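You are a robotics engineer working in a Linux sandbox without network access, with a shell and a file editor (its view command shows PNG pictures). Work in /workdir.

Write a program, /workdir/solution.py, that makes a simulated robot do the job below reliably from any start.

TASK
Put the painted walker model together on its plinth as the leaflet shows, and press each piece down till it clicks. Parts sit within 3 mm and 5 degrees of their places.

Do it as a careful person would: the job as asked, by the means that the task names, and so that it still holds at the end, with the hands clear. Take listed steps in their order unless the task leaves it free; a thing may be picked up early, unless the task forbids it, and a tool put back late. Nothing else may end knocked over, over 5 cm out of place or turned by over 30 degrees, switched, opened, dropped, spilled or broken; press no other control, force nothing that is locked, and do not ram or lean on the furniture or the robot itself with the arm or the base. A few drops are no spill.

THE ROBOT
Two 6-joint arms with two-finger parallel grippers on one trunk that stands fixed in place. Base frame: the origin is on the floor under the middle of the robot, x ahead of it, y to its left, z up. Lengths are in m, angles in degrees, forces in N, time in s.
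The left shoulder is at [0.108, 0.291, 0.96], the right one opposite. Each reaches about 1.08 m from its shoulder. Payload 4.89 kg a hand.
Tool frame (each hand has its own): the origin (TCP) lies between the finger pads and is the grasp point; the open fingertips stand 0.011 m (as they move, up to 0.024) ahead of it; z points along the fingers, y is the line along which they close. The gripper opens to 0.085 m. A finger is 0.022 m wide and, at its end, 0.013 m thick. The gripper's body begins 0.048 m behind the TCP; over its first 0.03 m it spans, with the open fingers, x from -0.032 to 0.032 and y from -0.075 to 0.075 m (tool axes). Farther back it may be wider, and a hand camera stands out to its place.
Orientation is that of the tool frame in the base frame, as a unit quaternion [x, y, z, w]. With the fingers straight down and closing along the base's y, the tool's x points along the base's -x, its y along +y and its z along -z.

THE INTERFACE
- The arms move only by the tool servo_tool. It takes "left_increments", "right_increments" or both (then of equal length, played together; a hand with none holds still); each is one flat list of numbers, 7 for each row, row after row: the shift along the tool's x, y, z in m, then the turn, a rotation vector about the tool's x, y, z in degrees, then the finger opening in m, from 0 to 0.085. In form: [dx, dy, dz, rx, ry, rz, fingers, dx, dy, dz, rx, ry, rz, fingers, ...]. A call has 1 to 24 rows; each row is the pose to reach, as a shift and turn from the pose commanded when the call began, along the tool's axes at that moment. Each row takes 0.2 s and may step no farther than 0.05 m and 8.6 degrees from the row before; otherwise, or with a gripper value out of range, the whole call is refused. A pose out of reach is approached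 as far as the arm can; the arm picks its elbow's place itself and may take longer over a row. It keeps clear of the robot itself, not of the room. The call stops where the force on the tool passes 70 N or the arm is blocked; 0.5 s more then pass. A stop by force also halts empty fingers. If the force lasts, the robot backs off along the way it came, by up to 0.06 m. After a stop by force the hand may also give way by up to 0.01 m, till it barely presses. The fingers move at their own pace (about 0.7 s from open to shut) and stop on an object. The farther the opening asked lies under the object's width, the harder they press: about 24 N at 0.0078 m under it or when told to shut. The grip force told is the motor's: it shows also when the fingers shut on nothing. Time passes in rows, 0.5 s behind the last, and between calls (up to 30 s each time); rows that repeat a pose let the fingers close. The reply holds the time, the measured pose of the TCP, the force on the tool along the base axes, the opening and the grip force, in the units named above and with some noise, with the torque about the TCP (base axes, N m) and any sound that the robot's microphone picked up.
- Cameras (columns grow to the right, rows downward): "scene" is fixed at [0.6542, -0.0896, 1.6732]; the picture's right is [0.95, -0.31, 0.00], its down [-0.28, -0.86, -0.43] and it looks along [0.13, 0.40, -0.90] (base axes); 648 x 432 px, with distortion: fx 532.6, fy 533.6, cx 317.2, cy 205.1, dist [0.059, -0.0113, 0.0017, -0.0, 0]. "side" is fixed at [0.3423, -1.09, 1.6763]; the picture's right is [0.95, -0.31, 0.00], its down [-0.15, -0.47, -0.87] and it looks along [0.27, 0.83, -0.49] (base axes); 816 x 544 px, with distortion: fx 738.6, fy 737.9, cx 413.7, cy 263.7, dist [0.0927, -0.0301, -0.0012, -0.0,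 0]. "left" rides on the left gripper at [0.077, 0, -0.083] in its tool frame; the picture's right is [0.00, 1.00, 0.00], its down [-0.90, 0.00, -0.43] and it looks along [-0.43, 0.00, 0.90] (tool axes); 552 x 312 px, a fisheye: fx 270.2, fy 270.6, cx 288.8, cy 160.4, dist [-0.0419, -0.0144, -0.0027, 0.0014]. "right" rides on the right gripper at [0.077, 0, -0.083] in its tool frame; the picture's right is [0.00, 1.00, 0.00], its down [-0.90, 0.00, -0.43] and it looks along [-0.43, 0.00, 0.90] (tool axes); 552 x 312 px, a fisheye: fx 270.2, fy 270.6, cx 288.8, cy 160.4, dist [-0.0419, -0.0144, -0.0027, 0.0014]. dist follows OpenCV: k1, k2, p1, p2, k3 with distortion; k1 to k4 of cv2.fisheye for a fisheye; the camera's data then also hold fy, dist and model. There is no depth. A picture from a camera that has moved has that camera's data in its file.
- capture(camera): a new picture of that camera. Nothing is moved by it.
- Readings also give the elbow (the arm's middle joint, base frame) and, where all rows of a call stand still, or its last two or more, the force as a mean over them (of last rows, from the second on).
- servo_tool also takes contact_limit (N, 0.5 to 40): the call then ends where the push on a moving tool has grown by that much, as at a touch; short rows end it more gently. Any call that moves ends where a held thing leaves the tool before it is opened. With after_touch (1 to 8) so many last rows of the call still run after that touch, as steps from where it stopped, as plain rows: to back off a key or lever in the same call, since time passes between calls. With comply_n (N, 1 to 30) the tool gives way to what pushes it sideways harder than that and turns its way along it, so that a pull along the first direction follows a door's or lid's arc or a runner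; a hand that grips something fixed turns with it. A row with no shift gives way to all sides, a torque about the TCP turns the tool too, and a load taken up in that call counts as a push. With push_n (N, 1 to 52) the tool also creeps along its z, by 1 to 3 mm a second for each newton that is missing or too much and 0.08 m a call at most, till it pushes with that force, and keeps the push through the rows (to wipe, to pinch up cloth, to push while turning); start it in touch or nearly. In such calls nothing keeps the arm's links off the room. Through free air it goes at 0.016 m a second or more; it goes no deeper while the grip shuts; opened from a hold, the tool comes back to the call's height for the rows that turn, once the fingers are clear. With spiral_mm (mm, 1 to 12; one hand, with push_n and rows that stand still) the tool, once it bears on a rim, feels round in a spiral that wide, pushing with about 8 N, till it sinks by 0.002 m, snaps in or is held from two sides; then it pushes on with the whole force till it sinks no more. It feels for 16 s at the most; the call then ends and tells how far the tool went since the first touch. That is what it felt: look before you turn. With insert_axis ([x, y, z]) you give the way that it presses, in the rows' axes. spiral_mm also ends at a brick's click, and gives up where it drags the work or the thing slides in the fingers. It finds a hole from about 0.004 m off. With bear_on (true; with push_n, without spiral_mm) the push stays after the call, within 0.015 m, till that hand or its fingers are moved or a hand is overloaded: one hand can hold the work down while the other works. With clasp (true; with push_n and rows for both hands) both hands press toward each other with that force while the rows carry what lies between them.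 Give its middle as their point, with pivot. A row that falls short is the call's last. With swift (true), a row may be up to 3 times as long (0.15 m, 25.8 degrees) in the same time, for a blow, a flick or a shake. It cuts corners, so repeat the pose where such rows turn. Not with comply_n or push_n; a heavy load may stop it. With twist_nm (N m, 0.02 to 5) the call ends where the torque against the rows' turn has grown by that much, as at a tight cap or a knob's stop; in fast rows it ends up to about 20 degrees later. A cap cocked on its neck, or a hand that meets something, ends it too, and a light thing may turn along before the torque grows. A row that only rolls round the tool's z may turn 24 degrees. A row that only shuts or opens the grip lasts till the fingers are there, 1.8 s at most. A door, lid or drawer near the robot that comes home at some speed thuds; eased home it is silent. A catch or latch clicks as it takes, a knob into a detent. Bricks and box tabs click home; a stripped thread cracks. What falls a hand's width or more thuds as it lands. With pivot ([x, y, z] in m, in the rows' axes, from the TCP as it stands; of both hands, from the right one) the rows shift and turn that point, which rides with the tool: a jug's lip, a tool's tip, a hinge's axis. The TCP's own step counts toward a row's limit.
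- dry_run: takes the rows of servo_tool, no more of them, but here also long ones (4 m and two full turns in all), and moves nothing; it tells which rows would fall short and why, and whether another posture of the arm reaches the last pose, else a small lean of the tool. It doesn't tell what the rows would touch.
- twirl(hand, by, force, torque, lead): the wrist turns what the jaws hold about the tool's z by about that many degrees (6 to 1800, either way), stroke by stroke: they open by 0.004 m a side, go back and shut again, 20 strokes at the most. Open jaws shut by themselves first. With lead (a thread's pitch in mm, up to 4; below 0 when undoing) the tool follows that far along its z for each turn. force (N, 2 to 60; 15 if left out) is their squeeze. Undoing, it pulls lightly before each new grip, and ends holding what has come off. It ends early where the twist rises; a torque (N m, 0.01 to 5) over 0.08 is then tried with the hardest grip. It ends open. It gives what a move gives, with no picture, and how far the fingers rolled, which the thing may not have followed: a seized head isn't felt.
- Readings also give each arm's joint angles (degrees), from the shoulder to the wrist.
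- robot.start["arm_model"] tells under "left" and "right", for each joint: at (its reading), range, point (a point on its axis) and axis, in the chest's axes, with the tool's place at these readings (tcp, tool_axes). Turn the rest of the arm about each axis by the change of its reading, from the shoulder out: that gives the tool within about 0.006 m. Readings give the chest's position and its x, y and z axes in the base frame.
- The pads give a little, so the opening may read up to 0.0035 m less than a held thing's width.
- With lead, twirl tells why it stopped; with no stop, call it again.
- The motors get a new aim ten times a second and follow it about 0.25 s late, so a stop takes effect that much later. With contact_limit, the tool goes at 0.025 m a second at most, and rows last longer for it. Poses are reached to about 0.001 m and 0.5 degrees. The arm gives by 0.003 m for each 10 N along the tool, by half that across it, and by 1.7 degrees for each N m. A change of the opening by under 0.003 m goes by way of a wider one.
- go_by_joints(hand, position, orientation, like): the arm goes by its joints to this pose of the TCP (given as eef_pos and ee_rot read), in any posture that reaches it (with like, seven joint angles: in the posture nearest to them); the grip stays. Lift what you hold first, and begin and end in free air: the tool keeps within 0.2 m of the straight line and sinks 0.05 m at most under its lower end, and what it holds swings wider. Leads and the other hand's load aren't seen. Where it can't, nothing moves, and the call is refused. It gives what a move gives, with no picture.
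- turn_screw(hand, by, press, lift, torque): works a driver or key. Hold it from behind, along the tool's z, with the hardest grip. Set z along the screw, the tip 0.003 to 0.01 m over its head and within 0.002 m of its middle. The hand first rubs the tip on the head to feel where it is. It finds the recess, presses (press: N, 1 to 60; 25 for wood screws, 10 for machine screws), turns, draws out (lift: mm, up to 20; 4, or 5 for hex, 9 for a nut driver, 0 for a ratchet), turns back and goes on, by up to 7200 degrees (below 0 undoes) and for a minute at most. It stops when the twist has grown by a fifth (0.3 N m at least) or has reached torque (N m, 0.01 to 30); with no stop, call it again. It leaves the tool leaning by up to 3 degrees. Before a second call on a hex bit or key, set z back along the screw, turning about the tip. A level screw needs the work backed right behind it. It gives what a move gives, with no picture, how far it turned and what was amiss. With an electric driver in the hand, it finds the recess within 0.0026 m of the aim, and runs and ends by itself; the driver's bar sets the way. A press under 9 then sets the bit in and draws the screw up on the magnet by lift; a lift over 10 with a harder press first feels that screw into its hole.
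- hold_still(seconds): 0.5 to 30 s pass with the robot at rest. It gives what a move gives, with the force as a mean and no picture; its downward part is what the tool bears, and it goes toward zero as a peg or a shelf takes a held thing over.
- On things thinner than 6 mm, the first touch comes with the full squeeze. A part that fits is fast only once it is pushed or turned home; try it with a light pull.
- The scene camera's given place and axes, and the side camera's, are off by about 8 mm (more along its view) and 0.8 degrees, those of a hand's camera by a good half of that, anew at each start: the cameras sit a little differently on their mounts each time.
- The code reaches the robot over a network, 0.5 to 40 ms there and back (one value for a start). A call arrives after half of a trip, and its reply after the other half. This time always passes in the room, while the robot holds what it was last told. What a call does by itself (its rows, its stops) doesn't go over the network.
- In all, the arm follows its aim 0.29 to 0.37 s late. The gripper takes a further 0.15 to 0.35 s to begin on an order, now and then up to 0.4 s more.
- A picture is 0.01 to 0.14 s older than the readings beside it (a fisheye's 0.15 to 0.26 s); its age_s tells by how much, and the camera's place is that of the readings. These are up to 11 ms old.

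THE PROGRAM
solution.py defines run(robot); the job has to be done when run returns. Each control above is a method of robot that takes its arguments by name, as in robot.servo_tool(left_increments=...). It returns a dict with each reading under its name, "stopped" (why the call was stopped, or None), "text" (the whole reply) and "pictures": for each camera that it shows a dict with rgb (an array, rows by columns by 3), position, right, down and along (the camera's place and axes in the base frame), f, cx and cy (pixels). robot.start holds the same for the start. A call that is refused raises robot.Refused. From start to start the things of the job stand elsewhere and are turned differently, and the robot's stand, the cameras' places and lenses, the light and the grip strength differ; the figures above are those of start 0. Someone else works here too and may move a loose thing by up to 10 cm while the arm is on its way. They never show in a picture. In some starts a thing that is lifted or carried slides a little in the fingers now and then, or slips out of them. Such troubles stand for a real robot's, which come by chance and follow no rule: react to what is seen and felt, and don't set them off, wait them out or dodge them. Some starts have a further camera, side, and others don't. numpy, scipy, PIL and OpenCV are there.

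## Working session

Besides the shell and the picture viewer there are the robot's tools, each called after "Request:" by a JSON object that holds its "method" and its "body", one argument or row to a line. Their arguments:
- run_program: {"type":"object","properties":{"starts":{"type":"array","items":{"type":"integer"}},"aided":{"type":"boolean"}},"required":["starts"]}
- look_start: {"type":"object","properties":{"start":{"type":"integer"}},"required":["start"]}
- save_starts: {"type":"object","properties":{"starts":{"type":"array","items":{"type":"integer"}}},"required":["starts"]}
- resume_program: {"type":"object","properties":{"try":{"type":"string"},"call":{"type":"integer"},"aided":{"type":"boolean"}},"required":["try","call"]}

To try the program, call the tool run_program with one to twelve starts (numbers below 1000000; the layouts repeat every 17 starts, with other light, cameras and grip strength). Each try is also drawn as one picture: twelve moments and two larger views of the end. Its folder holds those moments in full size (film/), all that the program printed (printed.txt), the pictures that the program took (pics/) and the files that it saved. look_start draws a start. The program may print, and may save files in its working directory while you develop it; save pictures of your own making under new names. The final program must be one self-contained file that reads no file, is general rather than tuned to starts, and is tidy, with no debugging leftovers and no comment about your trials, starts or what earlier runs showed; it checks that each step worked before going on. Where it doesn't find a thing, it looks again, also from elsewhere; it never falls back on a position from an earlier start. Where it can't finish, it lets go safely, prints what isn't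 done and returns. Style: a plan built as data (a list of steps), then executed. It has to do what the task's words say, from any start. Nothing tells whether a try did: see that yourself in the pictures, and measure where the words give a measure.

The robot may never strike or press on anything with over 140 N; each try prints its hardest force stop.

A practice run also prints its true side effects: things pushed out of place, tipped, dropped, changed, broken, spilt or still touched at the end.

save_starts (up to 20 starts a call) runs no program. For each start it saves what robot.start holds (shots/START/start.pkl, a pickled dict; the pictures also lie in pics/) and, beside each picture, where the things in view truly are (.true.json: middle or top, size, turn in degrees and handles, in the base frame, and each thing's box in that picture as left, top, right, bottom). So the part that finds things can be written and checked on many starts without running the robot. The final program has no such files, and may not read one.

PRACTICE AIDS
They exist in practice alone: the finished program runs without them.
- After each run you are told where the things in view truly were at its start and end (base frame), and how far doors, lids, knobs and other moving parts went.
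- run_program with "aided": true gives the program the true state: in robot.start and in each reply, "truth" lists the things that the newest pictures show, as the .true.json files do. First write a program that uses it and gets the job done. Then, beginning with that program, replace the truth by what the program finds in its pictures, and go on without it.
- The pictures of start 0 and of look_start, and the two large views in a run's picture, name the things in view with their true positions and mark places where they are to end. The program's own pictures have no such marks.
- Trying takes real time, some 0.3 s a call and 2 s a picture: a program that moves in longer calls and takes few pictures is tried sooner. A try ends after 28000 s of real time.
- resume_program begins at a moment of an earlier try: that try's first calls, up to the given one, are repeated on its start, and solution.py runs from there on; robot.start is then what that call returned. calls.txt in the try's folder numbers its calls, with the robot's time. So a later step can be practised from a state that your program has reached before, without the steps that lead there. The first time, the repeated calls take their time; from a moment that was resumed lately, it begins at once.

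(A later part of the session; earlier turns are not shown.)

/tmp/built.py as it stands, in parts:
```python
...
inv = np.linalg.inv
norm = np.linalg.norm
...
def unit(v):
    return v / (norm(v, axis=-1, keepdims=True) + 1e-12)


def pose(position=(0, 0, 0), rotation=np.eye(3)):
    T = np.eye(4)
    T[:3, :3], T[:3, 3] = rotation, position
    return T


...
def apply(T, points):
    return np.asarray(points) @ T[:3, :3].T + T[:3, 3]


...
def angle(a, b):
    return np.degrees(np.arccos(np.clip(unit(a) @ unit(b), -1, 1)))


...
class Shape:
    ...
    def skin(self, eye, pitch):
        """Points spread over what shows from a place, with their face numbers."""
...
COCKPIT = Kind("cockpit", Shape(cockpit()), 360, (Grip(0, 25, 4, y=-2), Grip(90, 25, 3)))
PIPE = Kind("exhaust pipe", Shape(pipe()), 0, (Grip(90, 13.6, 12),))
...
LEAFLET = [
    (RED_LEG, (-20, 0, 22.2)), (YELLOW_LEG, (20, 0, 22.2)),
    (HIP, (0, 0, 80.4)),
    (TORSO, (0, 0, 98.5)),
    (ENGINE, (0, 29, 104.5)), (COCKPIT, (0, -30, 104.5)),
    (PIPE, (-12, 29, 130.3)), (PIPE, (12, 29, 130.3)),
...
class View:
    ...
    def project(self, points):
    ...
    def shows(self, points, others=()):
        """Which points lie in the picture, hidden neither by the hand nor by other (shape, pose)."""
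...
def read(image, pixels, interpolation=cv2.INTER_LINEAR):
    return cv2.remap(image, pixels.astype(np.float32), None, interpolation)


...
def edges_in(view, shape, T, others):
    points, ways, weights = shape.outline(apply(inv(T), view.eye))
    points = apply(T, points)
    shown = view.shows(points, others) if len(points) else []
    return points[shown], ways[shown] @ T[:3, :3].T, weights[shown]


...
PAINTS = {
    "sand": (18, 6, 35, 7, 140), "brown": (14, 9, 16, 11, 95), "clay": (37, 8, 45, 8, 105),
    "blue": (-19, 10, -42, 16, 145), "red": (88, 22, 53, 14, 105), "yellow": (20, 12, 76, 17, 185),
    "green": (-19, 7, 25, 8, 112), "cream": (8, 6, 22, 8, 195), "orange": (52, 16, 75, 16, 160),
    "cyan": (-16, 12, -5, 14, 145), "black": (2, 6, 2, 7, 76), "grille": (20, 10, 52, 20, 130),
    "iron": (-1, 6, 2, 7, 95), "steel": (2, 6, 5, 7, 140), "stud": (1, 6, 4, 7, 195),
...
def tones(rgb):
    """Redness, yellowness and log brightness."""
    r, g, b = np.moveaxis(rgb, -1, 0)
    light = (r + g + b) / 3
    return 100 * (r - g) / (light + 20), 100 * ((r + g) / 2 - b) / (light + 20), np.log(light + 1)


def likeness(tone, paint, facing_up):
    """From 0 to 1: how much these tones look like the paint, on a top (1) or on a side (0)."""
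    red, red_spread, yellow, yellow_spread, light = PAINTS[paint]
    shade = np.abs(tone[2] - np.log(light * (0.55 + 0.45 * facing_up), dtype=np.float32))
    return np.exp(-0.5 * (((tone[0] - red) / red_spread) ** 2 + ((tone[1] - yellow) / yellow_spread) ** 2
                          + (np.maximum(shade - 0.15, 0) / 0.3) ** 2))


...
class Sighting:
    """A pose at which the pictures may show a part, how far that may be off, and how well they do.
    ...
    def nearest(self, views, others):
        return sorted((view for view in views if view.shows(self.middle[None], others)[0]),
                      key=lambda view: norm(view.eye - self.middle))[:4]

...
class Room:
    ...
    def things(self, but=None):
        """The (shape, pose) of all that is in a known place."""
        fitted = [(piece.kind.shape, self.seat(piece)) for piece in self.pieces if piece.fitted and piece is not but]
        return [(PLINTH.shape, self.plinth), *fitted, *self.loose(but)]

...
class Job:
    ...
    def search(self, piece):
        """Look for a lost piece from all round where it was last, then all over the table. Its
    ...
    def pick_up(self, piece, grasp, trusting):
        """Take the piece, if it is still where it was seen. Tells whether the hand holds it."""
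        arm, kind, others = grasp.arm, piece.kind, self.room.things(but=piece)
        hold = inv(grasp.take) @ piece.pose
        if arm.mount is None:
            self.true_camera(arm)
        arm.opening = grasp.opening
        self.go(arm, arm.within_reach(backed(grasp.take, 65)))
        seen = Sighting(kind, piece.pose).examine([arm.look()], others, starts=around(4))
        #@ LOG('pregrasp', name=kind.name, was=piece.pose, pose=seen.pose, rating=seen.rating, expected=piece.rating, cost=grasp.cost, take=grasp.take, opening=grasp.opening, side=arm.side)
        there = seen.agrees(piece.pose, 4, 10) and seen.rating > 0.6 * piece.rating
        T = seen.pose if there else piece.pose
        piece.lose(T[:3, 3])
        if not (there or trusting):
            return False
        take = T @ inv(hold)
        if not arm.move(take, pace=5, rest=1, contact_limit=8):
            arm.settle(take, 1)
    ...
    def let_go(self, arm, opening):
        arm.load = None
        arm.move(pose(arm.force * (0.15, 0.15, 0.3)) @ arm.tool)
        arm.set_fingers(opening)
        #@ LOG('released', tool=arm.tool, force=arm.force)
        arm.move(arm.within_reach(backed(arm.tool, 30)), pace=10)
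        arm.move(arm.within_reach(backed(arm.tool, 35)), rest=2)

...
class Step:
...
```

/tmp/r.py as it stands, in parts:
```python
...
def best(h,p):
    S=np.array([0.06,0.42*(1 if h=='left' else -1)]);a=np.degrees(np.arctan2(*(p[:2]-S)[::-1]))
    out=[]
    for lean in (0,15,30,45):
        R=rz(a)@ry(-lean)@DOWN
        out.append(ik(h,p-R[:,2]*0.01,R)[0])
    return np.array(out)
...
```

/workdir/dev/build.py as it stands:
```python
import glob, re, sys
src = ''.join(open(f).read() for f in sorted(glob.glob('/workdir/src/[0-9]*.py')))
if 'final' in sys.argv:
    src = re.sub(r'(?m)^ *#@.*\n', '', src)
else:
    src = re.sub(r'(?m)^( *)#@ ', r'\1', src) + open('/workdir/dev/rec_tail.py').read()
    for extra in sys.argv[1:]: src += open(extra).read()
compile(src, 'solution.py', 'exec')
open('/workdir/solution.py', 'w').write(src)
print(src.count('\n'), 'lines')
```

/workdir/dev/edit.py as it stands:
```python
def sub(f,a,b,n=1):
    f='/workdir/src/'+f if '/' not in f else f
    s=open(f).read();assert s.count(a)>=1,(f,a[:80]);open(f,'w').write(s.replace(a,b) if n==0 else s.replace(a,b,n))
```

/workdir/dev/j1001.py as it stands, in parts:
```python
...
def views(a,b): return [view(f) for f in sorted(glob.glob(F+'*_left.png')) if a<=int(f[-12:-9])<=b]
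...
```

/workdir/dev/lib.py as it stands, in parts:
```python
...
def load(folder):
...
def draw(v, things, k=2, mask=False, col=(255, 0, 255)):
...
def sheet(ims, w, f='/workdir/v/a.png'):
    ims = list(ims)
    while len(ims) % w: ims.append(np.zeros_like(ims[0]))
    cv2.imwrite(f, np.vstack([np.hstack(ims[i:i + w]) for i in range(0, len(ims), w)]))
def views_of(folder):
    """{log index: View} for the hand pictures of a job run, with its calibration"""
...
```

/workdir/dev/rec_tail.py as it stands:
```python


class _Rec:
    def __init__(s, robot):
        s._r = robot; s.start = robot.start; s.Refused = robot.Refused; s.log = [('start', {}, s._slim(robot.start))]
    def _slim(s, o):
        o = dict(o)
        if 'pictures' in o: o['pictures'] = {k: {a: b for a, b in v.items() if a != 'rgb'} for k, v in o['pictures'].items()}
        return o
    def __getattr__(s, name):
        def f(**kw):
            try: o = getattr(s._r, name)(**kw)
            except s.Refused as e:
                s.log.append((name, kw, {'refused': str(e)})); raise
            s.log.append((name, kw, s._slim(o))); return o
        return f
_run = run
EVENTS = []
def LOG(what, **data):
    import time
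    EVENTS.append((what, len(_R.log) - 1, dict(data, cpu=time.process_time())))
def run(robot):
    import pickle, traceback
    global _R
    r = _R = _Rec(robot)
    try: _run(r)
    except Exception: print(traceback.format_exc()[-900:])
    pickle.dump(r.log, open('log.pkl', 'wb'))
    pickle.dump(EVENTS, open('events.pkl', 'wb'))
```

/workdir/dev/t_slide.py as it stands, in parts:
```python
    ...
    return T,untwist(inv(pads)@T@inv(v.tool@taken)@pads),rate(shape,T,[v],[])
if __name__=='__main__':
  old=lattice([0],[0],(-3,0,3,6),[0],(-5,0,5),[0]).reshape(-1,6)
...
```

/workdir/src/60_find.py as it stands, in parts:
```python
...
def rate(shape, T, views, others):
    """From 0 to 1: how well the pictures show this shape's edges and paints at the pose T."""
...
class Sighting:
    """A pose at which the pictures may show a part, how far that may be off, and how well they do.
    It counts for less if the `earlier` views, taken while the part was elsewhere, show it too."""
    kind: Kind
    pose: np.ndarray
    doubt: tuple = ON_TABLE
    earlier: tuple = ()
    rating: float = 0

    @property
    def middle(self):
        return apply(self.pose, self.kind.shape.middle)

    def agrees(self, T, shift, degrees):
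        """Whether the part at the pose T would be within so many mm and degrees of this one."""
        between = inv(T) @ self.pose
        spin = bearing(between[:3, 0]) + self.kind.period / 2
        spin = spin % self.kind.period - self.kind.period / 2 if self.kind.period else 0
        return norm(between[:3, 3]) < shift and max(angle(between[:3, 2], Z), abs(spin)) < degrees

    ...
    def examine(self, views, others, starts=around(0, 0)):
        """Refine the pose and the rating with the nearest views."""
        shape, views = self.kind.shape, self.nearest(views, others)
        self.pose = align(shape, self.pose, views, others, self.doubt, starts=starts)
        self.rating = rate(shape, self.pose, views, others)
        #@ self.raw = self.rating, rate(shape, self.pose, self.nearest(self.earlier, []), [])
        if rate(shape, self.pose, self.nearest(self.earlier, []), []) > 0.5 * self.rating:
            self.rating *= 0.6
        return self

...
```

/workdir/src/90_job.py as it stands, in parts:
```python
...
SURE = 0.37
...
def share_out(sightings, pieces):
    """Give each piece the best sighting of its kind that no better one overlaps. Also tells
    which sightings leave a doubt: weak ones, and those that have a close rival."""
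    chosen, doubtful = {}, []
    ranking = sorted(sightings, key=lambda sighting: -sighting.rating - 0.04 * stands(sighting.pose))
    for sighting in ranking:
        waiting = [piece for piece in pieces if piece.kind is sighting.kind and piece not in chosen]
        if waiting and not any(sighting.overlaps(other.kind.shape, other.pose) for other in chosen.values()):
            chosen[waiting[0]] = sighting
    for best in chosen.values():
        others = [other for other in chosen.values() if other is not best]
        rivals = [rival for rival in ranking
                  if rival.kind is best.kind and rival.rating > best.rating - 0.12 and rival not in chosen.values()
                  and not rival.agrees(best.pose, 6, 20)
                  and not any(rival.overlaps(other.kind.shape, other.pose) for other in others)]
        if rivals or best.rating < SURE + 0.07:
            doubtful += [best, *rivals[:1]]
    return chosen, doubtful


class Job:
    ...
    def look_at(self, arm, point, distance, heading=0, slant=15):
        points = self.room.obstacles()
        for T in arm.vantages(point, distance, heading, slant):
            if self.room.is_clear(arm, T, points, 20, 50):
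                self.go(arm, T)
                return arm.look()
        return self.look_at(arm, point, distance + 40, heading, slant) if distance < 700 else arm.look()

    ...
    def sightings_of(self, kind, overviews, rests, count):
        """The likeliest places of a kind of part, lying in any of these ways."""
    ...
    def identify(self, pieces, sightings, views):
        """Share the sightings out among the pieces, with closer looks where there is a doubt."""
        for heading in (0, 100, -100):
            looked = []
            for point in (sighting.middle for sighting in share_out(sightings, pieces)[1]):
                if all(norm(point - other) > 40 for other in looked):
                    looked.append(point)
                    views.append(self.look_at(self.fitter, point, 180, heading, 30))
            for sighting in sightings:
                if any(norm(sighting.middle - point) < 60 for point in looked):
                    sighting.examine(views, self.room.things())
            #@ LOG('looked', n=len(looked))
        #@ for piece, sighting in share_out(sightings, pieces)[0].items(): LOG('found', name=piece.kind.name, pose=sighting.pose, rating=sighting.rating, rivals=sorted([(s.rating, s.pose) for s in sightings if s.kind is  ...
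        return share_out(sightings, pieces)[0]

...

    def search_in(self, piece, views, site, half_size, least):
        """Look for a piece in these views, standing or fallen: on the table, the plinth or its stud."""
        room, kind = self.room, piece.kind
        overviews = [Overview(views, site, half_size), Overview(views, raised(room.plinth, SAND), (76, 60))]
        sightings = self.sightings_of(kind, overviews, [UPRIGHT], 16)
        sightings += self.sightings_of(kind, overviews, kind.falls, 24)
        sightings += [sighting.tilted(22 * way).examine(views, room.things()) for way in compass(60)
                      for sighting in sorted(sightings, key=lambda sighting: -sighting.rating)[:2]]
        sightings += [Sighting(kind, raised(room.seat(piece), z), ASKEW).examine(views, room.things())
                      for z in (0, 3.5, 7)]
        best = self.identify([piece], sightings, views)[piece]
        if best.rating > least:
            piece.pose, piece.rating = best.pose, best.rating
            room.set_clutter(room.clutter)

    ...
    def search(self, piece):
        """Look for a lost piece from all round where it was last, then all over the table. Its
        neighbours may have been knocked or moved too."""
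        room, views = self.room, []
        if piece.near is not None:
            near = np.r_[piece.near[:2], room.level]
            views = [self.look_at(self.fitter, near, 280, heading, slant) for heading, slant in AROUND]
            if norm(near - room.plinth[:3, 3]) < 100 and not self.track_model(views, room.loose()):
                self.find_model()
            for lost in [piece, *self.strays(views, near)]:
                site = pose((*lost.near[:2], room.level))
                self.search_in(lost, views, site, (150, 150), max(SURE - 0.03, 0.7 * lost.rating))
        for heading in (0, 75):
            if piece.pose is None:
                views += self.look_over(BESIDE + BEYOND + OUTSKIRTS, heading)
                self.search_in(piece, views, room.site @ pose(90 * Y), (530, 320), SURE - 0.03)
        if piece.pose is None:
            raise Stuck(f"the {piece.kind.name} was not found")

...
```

View /workdir/v/a.png

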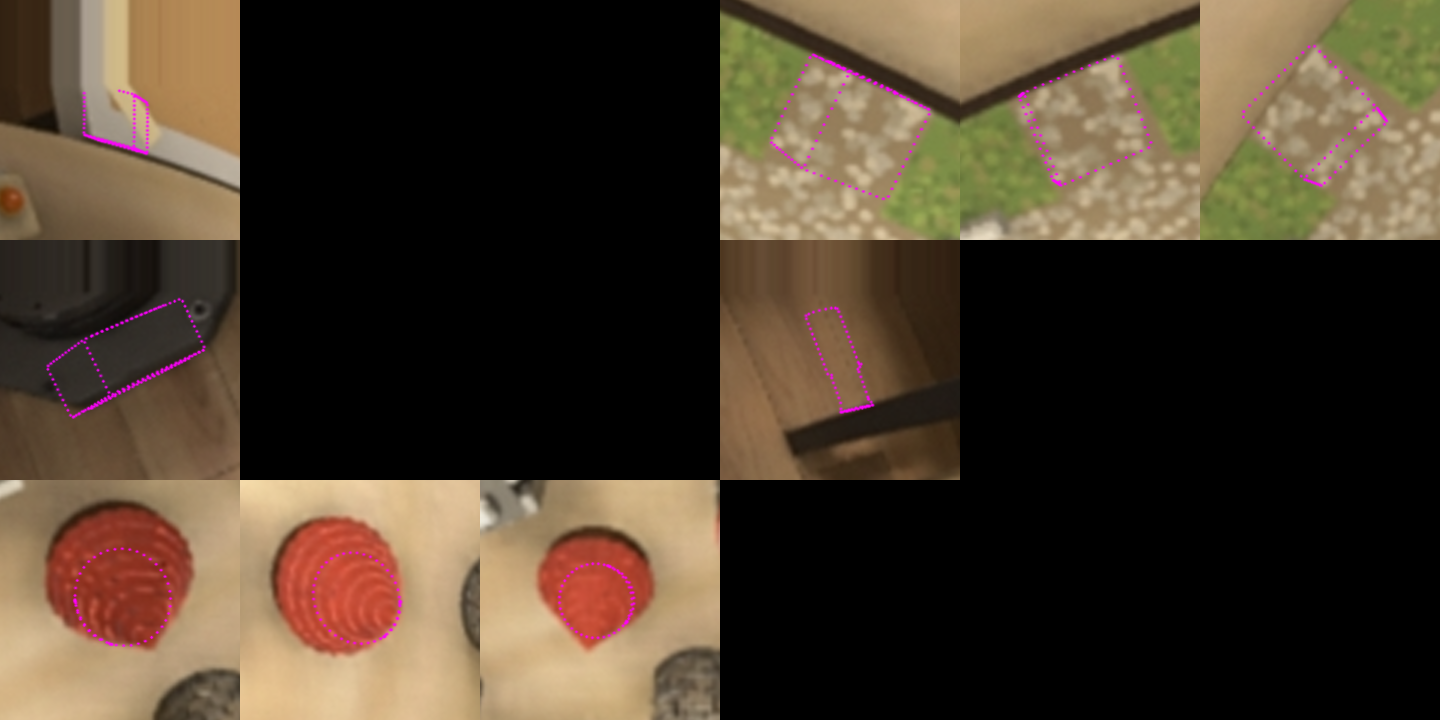

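```bash
cd /workdir/dev; export OMP_NUM_THREADS=1 OPENBLAS_NUM_THREADS=1; python3 - <<'E'
import pickle,glob
for f in sorted(glob.glob('/workdir/runs/02[02]*/events.pkl')):
    E=pickle.load(open(f,'rb'));print(f[14:-11],''.join(str(d['n']) for w,i,d in E if w=='looked'),end='; ')
E
python3 - <<'E'
from edit import sub
sub('60_find.py','''    """A pose at which the pictures may show a part, how far that may be off, and how well they do.
    It counts for less if the `earlier` views, taken while the part was elsewhere, show it too."""''','''    """A pose at which the pictures may show a part, how far that may be off, how well they do and
    how many. It counts for less if the `earlier` views, taken while the part was elsewhere, show it too."""''')
sub('60_find.py','''    rating: float = 0

    @property
    def middle(self):''','''    rating: float = 0
    witnesses: int = 0

    @property
    def middle(self):''')
sub('60_find.py','''        self.rating = rate(shape, self.pose, views, others)
''','''        self.rating, self.witnesses = rate(shape, self.pose, views, others), len(views)
''')
sub('90_job.py','''    which sightings leave a doubt: weak ones, and those that have a close rival."""''','''    which sightings leave a doubt: weak ones, those from one picture, and those with a close rival."""''')
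sub('90_job.py','if rivals or best.rating < SURE + 0.07:','if rivals or best.rating < SURE + 0.07 or best.witnesses < 2:')
sub('90_job.py','''        for heading in (0, 100, -100):
            looked = []
            for point in (sighting.middle for sighting in share_out(sightings, pieces)[1]):
                if all(norm(point - other) > 40 for other in looked):
                    looked.append(point)
                    views.append(self.look_at(self.fitter, point, 180, heading, 30))
            for sighting in sightings:
                if any(norm(sighting.middle - point) < 60 for point in looked):
                    sighting.examine(views, self.room.things())
            #@ LOG('looked', n=len(looked))
''','''        headings, looked = (0, 100, -100), []
        for _ in range(6):
            before = len(looked)
            for point in (sighting.middle for sighting in share_out(sightings, pieces)[1]):
                looks = [number for number, other in enumerate(looked) if norm(point - other) < 40]
                if len(looks) < len(headings) and max(looks, default=-1) < before:
                    looked.append(point)
                    views.append(self.look_at(self.fitter, point, 180, headings[len(looks)], 30))
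            for sighting in sightings:
                if any(norm(sighting.middle - point) < 60 for point in looked[before:]):
                    sighting.examine(views, self.room.things())
            #@ LOG('looked', n=len(looked) - before)
''')
sub('90_job.py','''    def search_in(self, piece, views, site, half_size, least):
        """Look for a piece in these views, standing or fallen: on the table, the plinth or its stud."""''','''    def search_in(self, piece, views, site, half_size, least, fallen=True):
        """Look for a piece in these views, standing or `fallen`: on the table, the plinth or its stud."""''')
sub('90_job.py','sightings += self.sightings_of(kind, overviews, kind.falls, 24)','sightings += self.sightings_of(kind, overviews, kind.falls if fallen else (), 24)')
sub('90_job.py','''        for heading in (0, 75):
''','''        for heading, fallen in ((0, piece.near is not None), (75, True)):
''')
sub('90_job.py','(530, 320), SURE - 0.03)','(530, 320), SURE - 0.03, fallen)')
E
sed -n '/def identify/,/return share_out/p' ../src/90_job.py
```

```text
020_start76 111; 020_start77 100000; 020_start78 210; 020_start79 421; 020_start80 833111111; 020_start81 220; 020_start82 222; 020_start83 221; 020_start84 111; 022_start1001 332000; 022_start1011 221; 022_start1012 200111111; 022_start1013 111; 022_start1014 333111; 022_start1015 330; 022_start1016 100111; 022_start1017 210; 022_start1018 222;     def identify(self, pieces, sightings, views):
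        """Share the sightings out among the pieces, with closer looks where there is a doubt."""
        headings, looked = (0, 100, -100), []
        for _ in range(6):
            before = len(looked)
            for point in (sighting.middle for sighting in share_out(sightings, pieces)[1]):
                looks = [number for number, other in enumerate(looked) if norm(point - other) < 40]
                if len(looks) < len(headings) and max(looks, default=-1) < before:
                    looked.append(point)
                    views.append(self.look_at(self.fitter, point, 180, headings[len(looks)], 30))
            for sighting in sightings:
                if any(norm(sighting.middle - point) < 60 for point in looked[before:]):
                    sighting.examine(views, self.room.things())
            #@ LOG('looked', n=len(looked) - before)
        #@ for piece, sighting in share_out(sightings, pieces)[0].items(): LOG('found', name=piece.kind.name, pose=sighting.pose, rating=sighting.rating, rivals=sorted([(s.rating, s.pose) for s in sightings if s.kind is piece.kind], key=lambda r: -r[0])[:4])
        return share_out(sightings, pieces)[0]
```

```bash
cd /workdir/dev; cat > forget_tail.py <<'E'

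def make_plan(job):
    def forget():
        room = job.room
        for k, never in ((5, True), (10, True), (13, True), (4, False), (6, False), (5, False), (10, False), (12, False)):
            piece = room.pieces[k]; T, r, seen = piece.pose, piece.rating, job.kinds_seen
            if T is None: print(piece.kind.name, 'not in survey'); continue
            piece.pose, piece.near = None, None
            if never: job.kinds_seen = seen - {piece.kind}; piece.rating = 0
            else:
                spots = [apply(room.site, (x, 100, 0)) for x in (-200, 150)]
                piece.near = max(spots, key=lambda s: norm(s - T[:3, 3]))
            n = len(_R.log)
            try: job.search(piece); print(piece.kind.name, never, 'off by %.1f' % norm((piece.pose - T)[:3, 3]), 'r %.2f/%.2f' % (piece.rating, r), piece.pose[:3, 3].round(), len(_R.log) - n, 'calls')
            except Stuck as e: print(piece.kind.name, never, e)
            piece.pose, piece.rating, job.kinds_seen = T, r, seen
    return [Step("a", job.find_plinth), Step("b", job.find_parts), Step("c", forget)]
E
python3 build.py forget_tail.py
```

```text
1891 lines
```

Request:
{"method": "run_program", "body": {
  "starts": [15,13,11,4],
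  "aided": true
}}

```text
start 15: the program ran to its end; ended at 998 s after 332 calls; force stops 0; side effects: none; picture: runs/023_start15/film.png
truly, at the start (base frame, m): walker plinth middle [0.695, 0.226, 0.763], turned -106.0 degrees; red leg middle [0.908, 0.199, 0.772], turned -97.0 degrees; yellow leg middle [0.82, 0.301, 0.772], turned -81.0 degrees; hip block middle [0.832, 0.38, 0.752], turned -171.0 degrees; green torso middle [0.964, 0.092, 0.762], turned -87.0 degrees; cream cockpit middle [0.651, 0.543, 0.756], turned -71.0 degrees; black engine middle [0.822, 0.026, 0.756], turned 14.0 degrees; copper exhaust pipe middle [0.867, 0.106, 0.759], turned 98.0 degrees; copper exhaust pipe middle [0.835, 0.238, 0.759], turned -42.0 degrees; drill arm middle [0.643, 0.39, 0.769], turned -128.0 degrees; red shoulder dome middle [0.643, 0.466, 0.748], turned 37.0 degrees; claw arm middle [0.923, 0.369, 0.769], turned 88.0 degrees; yellow shoulder dome middle [0.927, 0.284, 0.748], turned -61.0 degrees; white signal pod middle [0.664, 0.061, 0.751], turned -30.0 degrees; radar dish middle [0.72, 0.44, 0.75], turned 46.0 degrees; round battlement middle [0.678, -0.04, 0.749], turned -90.0 degrees
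truly, at the end (base frame, m): walker plinth middle [0.695, 0.226, 0.763], turned -106.0 degrees; red leg middle [0.908, 0.199, 0.772], turned -97.0 degrees; yellow leg middle [0.82, 0.301, 0.772], turned -81.0 degrees; hip block middle [0.832, 0.38, 0.752], turned -171.0 degrees; green torso middle [0.964, 0.092, 0.762], turned -87.0 degrees; cream cockpit middle [0.651, 0.543, 0.756], turned -71.0 degrees; black engine middle [0.822, 0.026, 0.756], turned 14.0 degrees; copper exhaust pipe middle [0.867, 0.106, 0.759], turned 98.0 degrees; copper exhaust pipe middle [0.835, 0.238, 0.759], turned -42.0 degrees; drill arm middle [0.643, 0.39, 0.769], turned -128.0 degrees; red shoulder dome middle [0.643, 0.466, 0.748], turned 37.0 degrees; claw arm middle [0.923, 0.369, 0.769], turned 88.0 degrees; yellow shoulder dome middle [0.927, 0.284, 0.748], turned -61.0 degrees; white signal pod middle [0.664, 0.061, 0.751], turned -30.0 degrees; radar dish middle [0.72, 0.44, 0.75], turned 46.0 degrees; extractor grille middle [0.3, 0.725, 0.827], turned 0.0 degrees
cockpit True off by 0.4 r 0.54/0.53 [651. 543. 741.] 28 calls
red dome True off by 0.1 r 0.69/0.67 [643. 466. 741.] 20 calls
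radar dish True off by 0.6 r 0.51/0.55 [721. 440. 741.] 20 calls
engine False off by 0.4 r 0.74/0.75 [822.  26. 741.] 55 calls
exhaust pipe False off by 0.1 r 0.52/0.49 [835. 238. 741.] 44 calls
cockpit False off by 550.2 r 0.44/0.53 [687.  -5. 765.] 19 calls
red dome False off by 0.8 r 0.70/0.67 [643. 467. 741.] 46 calls
signal pod False off by 0.8 r 0.53/0.58 [664.  61. 741.] 50 calls

start 13: the program ran to its end; ended at 1058 s after 342 calls; force stops 0; side effects: none; picture: runs/023_start13/film.png
truly, at the start (base frame, m): walker plinth middle [0.769, -0.309, 0.763], turned -135.0 degrees; red leg middle [0.999, -0.157, 0.772], turned -131.0 degrees; yellow leg middle [0.783, -0.554, 0.772], turned 63.0 degrees; hip block middle [0.943, -0.122, 0.752], turned 62.0 degrees; green torso middle [0.904, -0.36, 0.762], turned 112.0 degrees; cream cockpit middle [1.077, -0.261, 0.756], turned 39.0 degrees; black engine middle [0.619, -0.354, 0.756], turned 37.0 degrees; copper exhaust pipe middle [0.796, -0.493, 0.759], turned -125.0 degrees; copper exhaust pipe middle [0.723, -0.536, 0.759], turned 154.0 degrees; drill arm middle [0.976, -0.273, 0.769], turned 76.0 degrees; red shoulder dome middle [0.866, -0.249, 0.748], turned 108.0 degrees; claw arm middle [0.889, -0.509, 0.769], turned 81.0 degrees; yellow shoulder dome middle [0.837, -0.428, 0.748], turned -47.0 degrees; white signal pod middle [0.669, -0.42, 0.751], turned 138.0 degrees; radar dish middle [0.848, -0.181, 0.75], turned 28.0 degrees; round battlement middle [0.557, -0.472, 0.749], turned -135.0 degrees
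truly, at the end (base frame, m): walker plinth middle [0.769, -0.309, 0.763], turned -135.0 degrees; red leg middle [0.999, -0.157, 0.772], turned -131.0 degrees; yellow leg middle [0.783, -0.554, 0.772], turned 63.0 degrees; hip block middle [0.943, -0.122, 0.752], turned 62.0 degrees; green torso middle [0.904, -0.36, 0.762], turned 112.0 degrees; cream cockpit middle [1.077, -0.261, 0.756], turned 39.0 degrees; black engine middle [0.619, -0.354, 0.756], turned 37.0 degrees; copper exhaust pipe middle [0.796, -0.493, 0.759], turned -125.0 degrees; copper exhaust pipe middle [0.723, -0.536, 0.759], turned 154.0 degrees; drill arm middle [0.976, -0.273, 0.769], turned 76.0 degrees; red shoulder dome middle [0.866, -0.249, 0.748], turned 108.0 degrees; claw arm middle [0.889, -0.509, 0.769], turned 81.0 degrees; yellow shoulder dome middle [0.837, -0.428, 0.748], turned -47.0 degrees; white signal pod middle [0.669, -0.42, 0.751], turned 138.0 degrees; radar dish middle [0.848, -0.181, 0.75], turned 28.0 degrees; portcullis middle [0.545, -0.565, 0.767], turned -135.0 degrees
cockpit True off by 0.4 r 0.59/0.56 [1076. -261.  741.] 26 calls
red dome True off by 0.7 r 0.79/0.76 [ 866. -249.  740.] 24 calls
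radar dish True off by 1.1 r 0.63/0.62 [ 849. -181.  740.] 20 calls
engine False off by 0.8 r 0.73/0.75 [ 619. -354.  740.] 60 calls
exhaust pipe False off by 0.7 r 0.54/0.52 [ 796. -493.  741.] 48 calls
cockpit False off by 520.8 r 0.40/0.56 [ 651. -560.  764.] 21 calls
red dome False off by 0.7 r 0.77/0.76 [ 866. -249.  740.] 54 calls
signal pod False off by 1.0 r 0.59/0.59 [ 669. -421.  740.] 53 calls

start 11: the program ran to its end; ended at 1160 s after 378 calls; force stops 0; side effects: none; picture: runs/023_start11/film.png
truly, at the start (base frame, m): walker plinth middle [0.713, 0.2, 0.763], turned -91.0 degrees; red leg middle [0.663, 0.426, 0.772], turned -119.0 degrees; yellow leg middle [0.74, 0.076, 0.772], turned -127.0 degrees; hip block middle [0.863, 0.309, 0.752], turned 70.0 degrees; green torso middle [0.861, 0.208, 0.762], turned -84.0 degrees; cream cockpit middle [0.808, 0.335, 0.756], turned 165.0 degrees; black engine middle [0.806, 0.409, 0.756], turned 156.0 degrees; copper exhaust pipe middle [0.866, 0.078, 0.759], turned -87.0 degrees; copper exhaust pipe middle [0.931, 0.09, 0.759], turned -162.0 degrees; drill arm middle [0.722, 0.557, 0.769], turned 179.0 degrees; red shoulder dome middle [0.917, 0.362, 0.748], turned 106.0 degrees; claw arm middle [0.816, 0.084, 0.769], turned -175.0 degrees; yellow shoulder dome middle [0.751, 0.345, 0.748], turned -53.0 degrees; white signal pod middle [0.685, 0.056, 0.751], turned 89.0 degrees; radar dish middle [0.698, 0.348, 0.75], turned -166.0 degrees; round battlement middle [0.678, -0.04, 0.749], turned -90.0 degrees
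truly, at the end (base frame, m): walker plinth middle [0.713, 0.2, 0.763], turned -91.0 degrees; red leg middle [0.663, 0.426, 0.772], turned -119.0 degrees; yellow leg middle [0.74, 0.076, 0.772], turned -127.0 degrees; hip block middle [0.863, 0.309, 0.752], turned 70.0 degrees; green torso middle [0.861, 0.208, 0.762], turned -84.0 degrees; cream cockpit middle [0.808, 0.335, 0.756], turned 165.0 degrees; black engine middle [0.806, 0.409, 0.756], turned 156.0 degrees; copper exhaust pipe middle [0.866, 0.078, 0.759], turned -87.0 degrees; copper exhaust pipe middle [0.931, 0.09, 0.759], turned -162.0 degrees; drill arm middle [0.722, 0.557, 0.769], turned 179.0 degrees; red shoulder dome middle [0.917, 0.362, 0.748], turned 106.0 degrees; claw arm middle [0.816, 0.084, 0.769], turned -175.0 degrees; yellow shoulder dome middle [0.751, 0.345, 0.748], turned -53.0 degrees; white signal pod middle [0.685, 0.056, 0.751], turned 89.0 degrees; radar dish middle [0.698, 0.348, 0.75], turned -166.0 degrees; red thumb nut middle [0.372, 0.725, 0.824], turned 0.0 degrees
cockpit True off by 0.2 r 0.73/0.68 [808. 335. 741.] 27 calls
red dome True off by 0.1 r 0.77/0.78 [917. 362. 741.] 20 calls
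radar dish True off by 1.8 r 0.54/0.55 [699. 349. 740.] 20 calls
engine False off by 0.4 r 0.65/0.76 [805. 409. 740.] 54 calls
exhaust pipe False off by 37.3 r 0.59/0.52 [866.  78. 778.] 47 calls
cockpit False off by 0.2 r 0.72/0.68 [808. 335. 741.] 50 calls
red dome False off by 0.6 r 0.78/0.78 [917. 361. 740.] 52 calls
signal pod False off by 0.6 r 0.58/0.58 [685.  56. 740.] 62 calls

start 4: the program ran to its end; ended at 1079 s after 358 calls; force stops 0; side effects: none; picture: runs/023_start4/film.png
truly, at the start (base frame, m): walker plinth middle [0.799, 0.179, 0.763], turned -83.0 degrees; red leg middle [1.05, 0.266, 0.772], turned 152.0 degrees; yellow leg middle [0.945, -0.03, 0.772], turned 33.0 degrees; hip block middle [0.811, 0.366, 0.752], turned -41.0 degrees; green torso middle [0.937, 0.172, 0.762], turned 19.0 degrees; cream cockpit middle [0.753, 0.444, 0.756], turned 0.0 degrees; black engine middle [0.798, 0.041, 0.756], turned -168.0 degrees; copper exhaust pipe middle [0.864, 0.067, 0.759], turned -27.0 degrees; copper exhaust pipe middle [1.072, 0.218, 0.759], turned -33.0 degrees; drill arm middle [0.93, 0.314, 0.769], turned 141.0 degrees; red shoulder dome middle [0.943, 0.44, 0.748], turned 171.0 degrees; claw arm middle [0.928, 0.064, 0.769], turned -175.0 degrees; yellow shoulder dome middle [0.823, -0.022, 0.748], turned -133.0 degrees; white signal pod middle [0.766, -0.009, 0.751], turned -21.0 degrees; radar dish middle [0.742, 0.307, 0.75], turned -91.0 degrees; round battlement middle [0.778, -0.09, 0.749], turned -90.0 degrees
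truly, at the end (base frame, m): walker plinth middle [0.799, 0.179, 0.763], turned -83.0 degrees; red leg middle [1.05, 0.266, 0.772], turned 152.0 degrees; yellow leg middle [0.945, -0.03, 0.772], turned 33.0 degrees; hip block middle [0.811, 0.366, 0.752], turned -41.0 degrees; green torso middle [0.937, 0.172, 0.762], turned 19.0 degrees; cream cockpit middle [0.753, 0.444, 0.756], turned 0.0 degrees; black engine middle [0.798, 0.041, 0.756], turned -168.0 degrees; copper exhaust pipe middle [0.864, 0.067, 0.759], turned -27.0 degrees; copper exhaust pipe middle [1.072, 0.218, 0.759], turned -33.0 degrees; drill arm middle [0.93, 0.314, 0.769], turned 141.0 degrees; red shoulder dome middle [0.943, 0.44, 0.748], turned 171.0 degrees; claw arm middle [0.928, 0.064, 0.769], turned -175.0 degrees; yellow shoulder dome middle [0.823, -0.022, 0.748], turned -133.0 degrees; white signal pod middle [0.766, -0.009, 0.751], turned -21.0 degrees; radar dish middle [0.742, 0.307, 0.75], turned -91.0 degrees; cork holder middle [0.4, 0.675, 0.868], turned 0.0 degrees
cockpit True off by 0.9 r 0.66/0.60 [753. 443. 740.] 28 calls
red dome True off by 0.1 r 0.79/0.79 [943. 440. 741.] 20 calls
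radar dish True off by 1.6 r 0.54/0.60 [743. 308. 740.] 20 calls
engine False off by 0.3 r 0.81/0.78 [798.  41. 741.] 48 calls
exhaust pipe False off by 0.2 r 0.49/0.47 [864.  67. 741.] 41 calls
cockpit False off by 0.6 r 0.65/0.60 [753. 444. 740.] 50 calls
red dome False off by 0.5 r 0.77/0.79 [943. 440. 740.] 58 calls
signal pod False off by 1.6 r 0.53/0.55 [765.  -9. 740.] 56 calls
```

```bash
cd /workdir/dev; export OMP_NUM_THREADS=1 OPENBLAS_NUM_THREADS=1; cat ../src/30_parts.py | sed -n '/def cockpit/,/def arm/p'; python3 - <<'E'
from lib import *
ims=[]
for run,name,z in (('023_start15','cockpit',765),('023_start13','cockpit',764),('023_start11','exhaust pipe',778)):
    log,E,get=views_of('/workdir/runs/'+run)
    i,d=[(i,d) for w,i,d in E if w=='found' and d['name']==name and abs(d['pose'][2,3]-z)<2][0]
    kind=COCKPIT if name=='cockpit' else PIPE;s=Sighting(kind,d['pose'])
    caps=[k for k,(n,kw,o) in enumerate(log) if n=='capture' and kw['camera'] in('left','right')]
    cal=[i for w,i,d in E if w=='calibrated'][0]
    V=[get(k) for k in caps if i-(20 if name=='cockpit' else 46)<k<=i];F=[get(k) for k in caps if k<=cal][-9:]
    print(run,d['rating'],[(round(r,2),round(angle(T[:3,2],Z))) for r,T in d['rivals']])
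    for vs in (s.nearest(V,[]),s.nearest(F,[])[:3]):
        print([('%.0f'%norm(v.eye-s.middle),'%.2f'%rate(kind.shape,s.pose,[v],[])) for v in vs])
    for v in (s.nearest(V,[])+[None]*4)[:4]+(s.nearest(F,[])+[None]*3)[:2]:
        if v is None: ims.append(np.zeros((280,280,3),np.uint8));continue
        ims.append(cv2.getRectSubPix(draw(v,[(kind.shape,s.pose)],3),(280,280),tuple(map(float,v.project(s.middle)*3+1))))
sheet(ims,6)
E
```

```text
def cockpit():
    return [block("cream", 0, 0, 11.7, 11.6, 0, 22.2), box("cyan", -8.6, 8.6, -11.8, -11.6, 11.8, 18.5),
            lathe("orange", 0, -2.7, (22.2, 4.9), (28.2, 4.7), (30.9, 3), (32.2, 1), sides=12)]


def engine():
    return [block("black", 0, 0, 20.5, 10, 0, 25), block("grille", 0, 0, 15.9, 10.4, 3, 20.4),
            pin(-12, 0, 25, 2.8), pin(12, 0, 25, 2.8)]


def pipe():
    return [lathe("copper", 0, 0, (0, 6.4), (22, 6.4)), lathe("copper", 0, 0, (22, 7.3), (23.5, 5.4)),
            lathe("copper", 0, 0, (23.5, 5.4), (35, 5.4)), lathe("copper", 0, 0, (35, 5.4), (37.4, 6.6)),
            lathe("black", 0, 0, (37.4, 4.4), (37.5, 4.4))]


def dome(paint):
    return [lathe(paint, 0, 0, (0, 13.8), (7.5, 13.2), (12, 10.9), (14.7, 6.5), (16, 3), sides=20)]


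def pod():
    return [block("white", 0, 0, 16.5, 10.5, 0, 14.9), pin(0, 0, 15.1, 2.8),
            *[rod("red", (x, -12.7, 7.9), (x, 12.7, 7.9), 2.7, sides=8) for x in (-9.9, 0, 9.9)]]


def dish():
    return [lathe("iron", 0, 0, (0, 6.4), (11.1, 6.4)), lathe("steel", 0, 0, (11.1, 4), (19.4, 14), sides=20),
            lathe("brass", 0, 0, (19.4, 0.7), (24.6, 1.5), sides=6)]
023_start15 0.43883713695880006 [(0.44, 156), (0.42, 156), (0.39, 135), (0.38, 142)]
[('178', '0.38'), ('179', '0.31'), ('190', '0.54'), ('254', '0.54')]
[('264', '0.20'), ('295', '0.22'), ('318', '0.00')]
023_start13 0.39912132498231967 [(0.4, 152), (0.36, 140), (0.33, 142), (0.32, 143)]
[('228', '0.00'), ('229', '0.58'), ('248', '0.27'), ('254', '0.54')]
[('299', '0.00'), ('346', '0.14'), ('349', '0.13')]
023_start11 0.5886394770800145 [(0.59, 180), (0.59, 180), (0.59, 180), (0.59, 180)]
[('181', '0.57'), ('181', '0.56'), ('181', '0.63'), ('227', '0.60')]
[('264', '0.52'), ('291', '0.53'), ('296', '0.58')]
```

View /workdir/v/a.png

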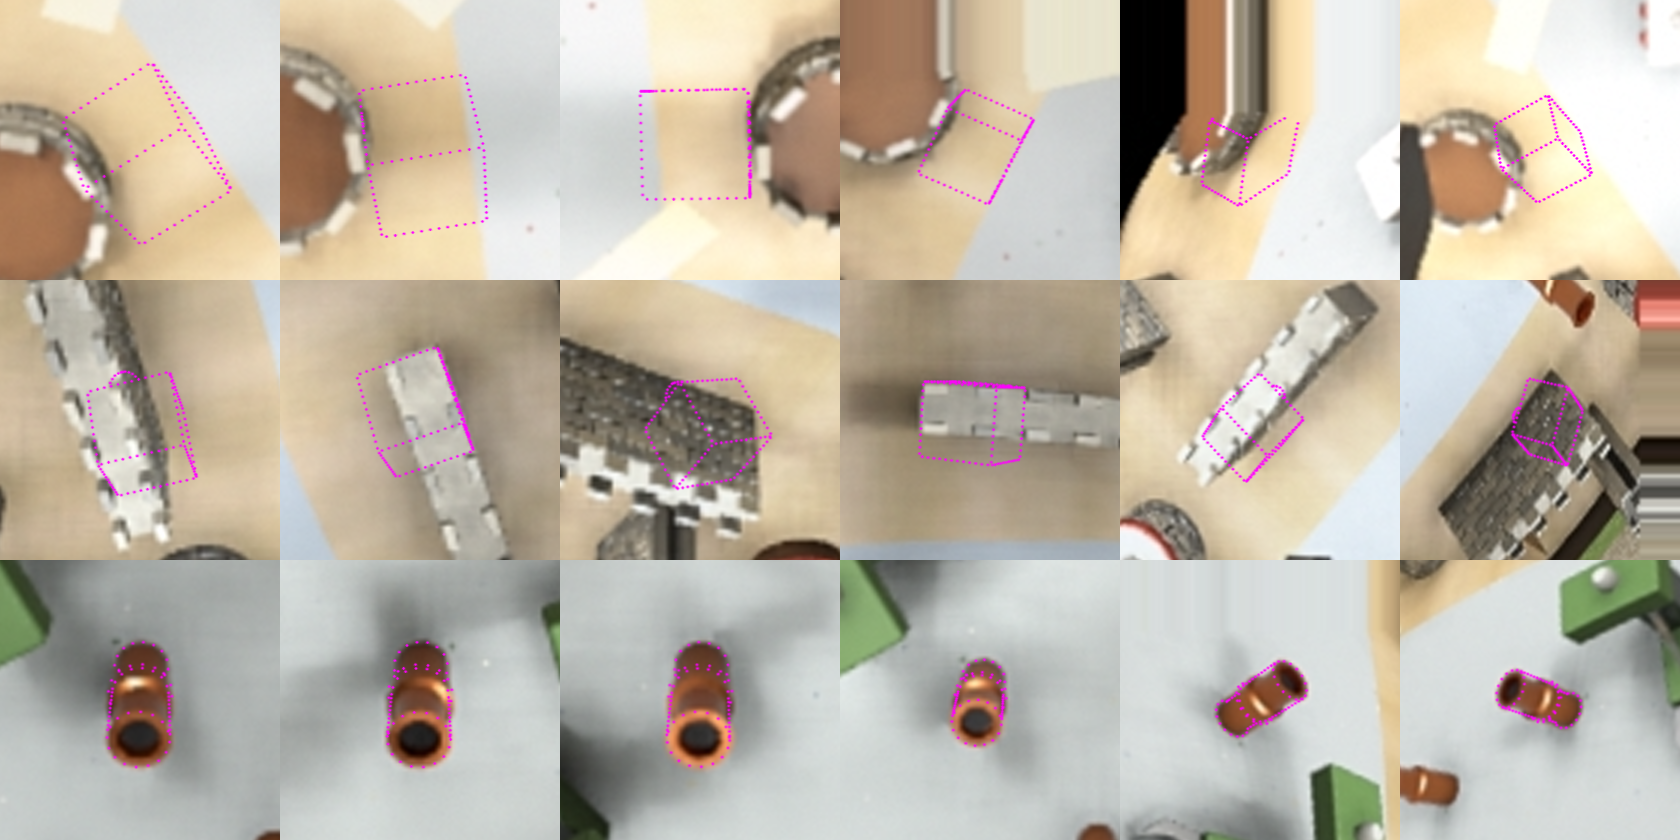

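```bash
cd /workdir/dev; export OMP_NUM_THREADS=1 OPENBLAS_NUM_THREADS=1; cat > terms.py <<'E'
from lib import *
KINDS={k.name:k for k,_ in LEAFLET}
def terms(shape,T,views,others,samples=None):
    edges,colours=np.zeros(2),{}
    for view in views:
        points,ways,weights=edges_in(view,shape,T,others)
        if not len(points): continue
        sharp=(200/norm(apply(T,shape.middle)-view.eye))**2;pixels=view.project(points)
        u,v=unit(view.project(points+.1*ways)-pixels).T
        r=(read(view.streaks,pixels[None])[0]*np.c_[v*v-u*u,-2*u*v]).sum(1);edges+=sharp*np.array([weights@r,weights.sum()])
        points,faces=shape.skin(apply(inv(T),view.eye),max(2,shape.radius/16));shown=view.shows(apply(T,points),others)
        if shown.any():
            tone=np.array(tones(view.colours(view.project(apply(T,points[shown]))[None])[0]))
            paints,up=shape.paints[faces[shown]],np.clip(shape.normals[faces[shown]]@T[2,:3],0,1)
            for p in set(paints):
                own=paints==p;colours[p]=colours.get(p,0)+sharp*np.array([likeness(tone[:,own],p,up[own]).sum(),own.sum()])
                if samples is not None: samples.setdefault(str(p),[]).append(np.c_[tone[:,own].T,up[own]])
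    m,a=np.array(list(colours.values())).T
    return edges[0]/edges[1],np.exp(np.average(np.log(.05+.95*m/a),weights=np.sqrt(a))),{str(p):c[0]/c[1] for p,c in colours.items()}
def founds(folder):
    log,E,get=views_of(folder);caps=[k for k,(n,kw,o) in enumerate(log) if n=='capture' and kw['camera'] in('left','right')]
    cal=[i for w,i,d in E if w=='calibrated'][0];lo=[k for k in caps if k<=cal][-9];first=[i for w,i,d in E if w=='found'][0];cache={}
    for w,i,d in E:
        if w in('slipped','missed','released','pregrasp'): lo=i+1
        if w=='found':
            for k in caps:
                if lo<=k<=i and k not in cache: cache[k]=get(k)
            yield i,i==first,d,[cache[k] for k in caps if lo<=k<=i]
if __name__=='__main__':
    out=[]
    for f in sum((sorted(glob.glob('/workdir/runs/'+a+'*')) for a in sys.argv[2:]),[]):
        try:
            L=list(founds(f))
        except Exception as e: print(f,repr(e));continue
        th=[(KINDS[d['name']].shape,d['pose']) for i,first,d,V in L if first]
        for i,first,d,V in L:
            k=KINDS[d['name']];s=Sighting(k,d['pose']);S={};others=[t for t in th if t[1] is not d['pose']] if first else []
            vs=s.nearest(V,others)
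            if vs: out.append((f[14:],i,first,d['name'],angle(d['pose'][:3,2],Z),d['rating'],*terms(k.shape,d['pose'],vs,others,S),{p:np.vstack(x) for p,x in S.items()}))
    pickle.dump(out,open(sys.argv[1],'wb'))
E
(timeout 550 python3 terms.py /tmp/t1.pkl 020 022 &  timeout 550 python3 terms.py /tmp/t2.pkl 016 017 019; wait); python3 - <<'E'
from terms import *
O=pickle.load(open('/tmp/t1.pkl','rb'))+pickle.load(open('/tmp/t2.pkl','rb'))
for n in KINDS:
    R=[o for o in O if o[3]==n and o[2]]
    print('%-13s'%n,'edge',np.percentile([o[6] for o in R],[0,10,50]),'col',np.percentile([o[7] for o in R],[0,10,50]),{p:round(float(np.median([o[8][p] for o in R if p in o[8]])),2) for p in R[0][8]})
    for p in R[0][8]:
        S=np.vstack([o[9][p] for o in R if p in o[9]])
        if np.median([o[8][p] for o in R if p in o[8]])<.45: print('      ',p,PAINTS[p],'red',np.percentile(S[:,0],[16,50,84]).round(),'yel',np.percentile(S[:,1],[16,50,84]).round(),'light',np.percentile(np.exp(S[:,2])/(.55+.45*S[:,3]),[16,50,84]).round())
print('later:',' '.join('%s/%.0f:%.2f,%.2f'%(o[3][:6],o[4],o[6],o[7]) for o in O if not o[2]))
E
```

```text
/workdir/runs/016_start0 IndexError('pop from empty list')
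/workdir/runs/016_start1 IndexError('pop from empty list')
/workdir/runs/016_start11 IndexError('pop from empty list')
/workdir/runs/016_start13 IndexError('pop from empty list')
/workdir/runs/016_start2 IndexError('pop from empty list')
/workdir/runs/016_start5 IndexError('pop from empty list')
/workdir/runs/016_start58 IndexError('pop from empty list')
/workdir/runs/016_start8 IndexError('pop from empty list')
red leg       edge [0.48 0.54 0.56] col [0.3  0.36 0.48] {'iron': 0.37, 'steel': 0.28, 'red': 0.48, 'stud': 0.76}
       iron (-1, 6, 2, 7, 95) red [ 0.  5. 32.] yel [ 2.  8. 25.] light [ 65.  91. 125.]
       steel (2, 6, 5, 7, 140) red [ 2. 11. 32.] yel [ 3. 11. 25.] light [ 85. 137. 194.]
yellow leg    edge [0.51 0.53 0.58] col [0.4  0.45 0.48] {'iron': 0.43, 'steel': 0.29, 'yellow': 0.45, 'stud': 0.8}
       iron (-1, 6, 2, 7, 95) red [-0.  3. 14.] yel [ 1.  6. 37.] light [ 84. 114. 151.]
       steel (2, 6, 5, 7, 140) red [ 0.  6. 15.] yel [ 2. 15. 39.] light [116. 181. 232.]
hip block     edge [0.55 0.59 0.63] col [0.54 0.56 0.63] {'iron': 0.63, 'steel': 0.63, 'cream': 0.55, 'stud': 0.82, 'brass': 0.36}
       brass (19, 10, 55, 18, 125) red [ 9. 16. 25.] yel [23. 39. 60.] light [ 79. 114. 156.]
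torso         edge [0.61 0.65 0.69] col [0.56 0.59 0.66] {'yellow': 0.44, 'stud': 0.76, 'iron': 0.68, 'green': 0.66, 'red': 0.3}
       yellow (20, 12, 76, 17, 185) red [ 2. 15. 22.] yel [40. 64. 76.] light [106. 152. 208.]
       red (88, 22, 53, 14, 105) red [12. 48. 78.] yel [35. 46. 55.] light [ 83. 114. 141.]
engine        edge [0.71 0.74 0.78] col [0.53 0.66 0.73] {'black': 0.71, 'grille': 0.69, 'stud': 0.84}
cockpit       edge [0.58 0.7  0.76] col [0.3  0.47 0.58] {'orange': 0.42, 'cream': 0.66, 'cyan': 0.49}
       orange (52, 16, 75, 16, 160) red [33. 56. 71.] yel [53. 76. 91.] light [107. 139. 184.]
exhaust pipe  edge [0.72 0.8  0.85] col [0.21 0.24 0.28] {'copper': 0.43, 'black': 0.04}
       copper (42, 13, 46, 14, 135) red [22. 42. 54.] yel [23. 45. 59.] light [103. 144. 184.]
       black (2, 6, 2, 7, 76) red [14. 40. 58.] yel [14. 39. 56.] light [30. 50. 79.]
drill arm     edge [0.58 0.59 0.63] col [0.27 0.38 0.52] {'brass': 0.32, 'stud': 0.53, 'iron': 0.45, 'steel': 0.62, 'green': 0.55}
       brass (19, 10, 55, 18, 125) red [ 4. 14. 26.] yel [34. 51. 67.] light [ 72. 111. 138.]
claw arm      edge [0.54 0.58 0.62] col [0.5  0.54 0.58] {'brass': 0.35, 'stud': 0.58, 'iron': 0.52, 'steel': 0.56, 'green': 0.6}
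       brass (19, 10, 55, 18, 125) red [ 2. 11. 20.] yel [29. 46. 61.] light [ 79. 126. 164.]
red dome      edge [0.9  0.94 0.96] col [0.5  0.55 0.6 ] {'red': 0.58}
yellow dome   edge [0.89 0.92 0.94] col [0.35 0.42 0.56] {'yellow': 0.54}
signal pod    edge [0.47 0.56 0.63] col [0.35 0.38 0.49] {'red': 0.06, 'white': 0.67, 'stud': 0.81}
       red (88, 22, 53, 14, 105) red [14. 35. 54.] yel [10. 24. 34.] light [ 92. 128. 191.]
radar dish    edge [0.47 0.57 0.66] col [0.31 0.37 0.52] {'steel': 0.64, 'brass': 0.04, 'iron': 0.64}
       brass (19, 10, 55, 18, 125) red [ 4.  6. 11.] yel [ 6. 10. 20.] light [128. 175. 261.]
later: torso/0:0.59,0.60 hip bl/0:0.60,0.69 signal/0:0.69,0.47 torso/0:0.64,0.70 engine/0:0.82,0.70 engine/0:0.84,0.70 engine/0:0.78,0.56 yellow/0:0.92,0.39 cockpi/0:0.70,0.49 red le/96:0.61,0.58 radar /0:0.64,0.55 red le/97:0.64,0.59 red le/96:0.64,0.58 red le/0:0.50,0.49 exhaus/0:0.78,0.30 drill /93:0.57,0.78 drill /87:0.60,0.73 drill /94:0.60,0.77 drill /66:0.66,0.57 yellow/179:0.91,0.49 yellow/179:0.92,0.67 yellow/0:0.95,0.58 red do/116:0.48,0.55 red do/129:0.32,0.72 red do/0:0.34,0.40 yellow/179:0.93,0.67 yellow/179:0.92,0.60 yellow/180:0.91,0.47 red do/169:0.36,0.52 red do/109:0.35,0.68 red do/122:0.25,0.46 red do/158:0.29,0.42 red do/107:0.39,0.80 red do/114:0.38,0.83 red do/131:0.31,0.50 red do/106:0.37,0.80 red do/153:0.39,0.89 yellow/179:0.93,0.57 yellow/179:0.93,0.62 red do/177:0.89,0.79 red do/178:0.90,0.73 red do/178:0.90,0.70 red do/0:0.96,0.64 yellow/89:0.91,0.52 yellow/0:0.94,0.54 red do/177:0.86,0.62 red do/179:0.91,0.74 red do/178:0.91,0.75 red do/0:0.97,0.64 yellow/179:0.89,0.63 yellow/179:0.92,0.70 yellow/180:0.92,0.69 yellow/0:0.93,0.54
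```

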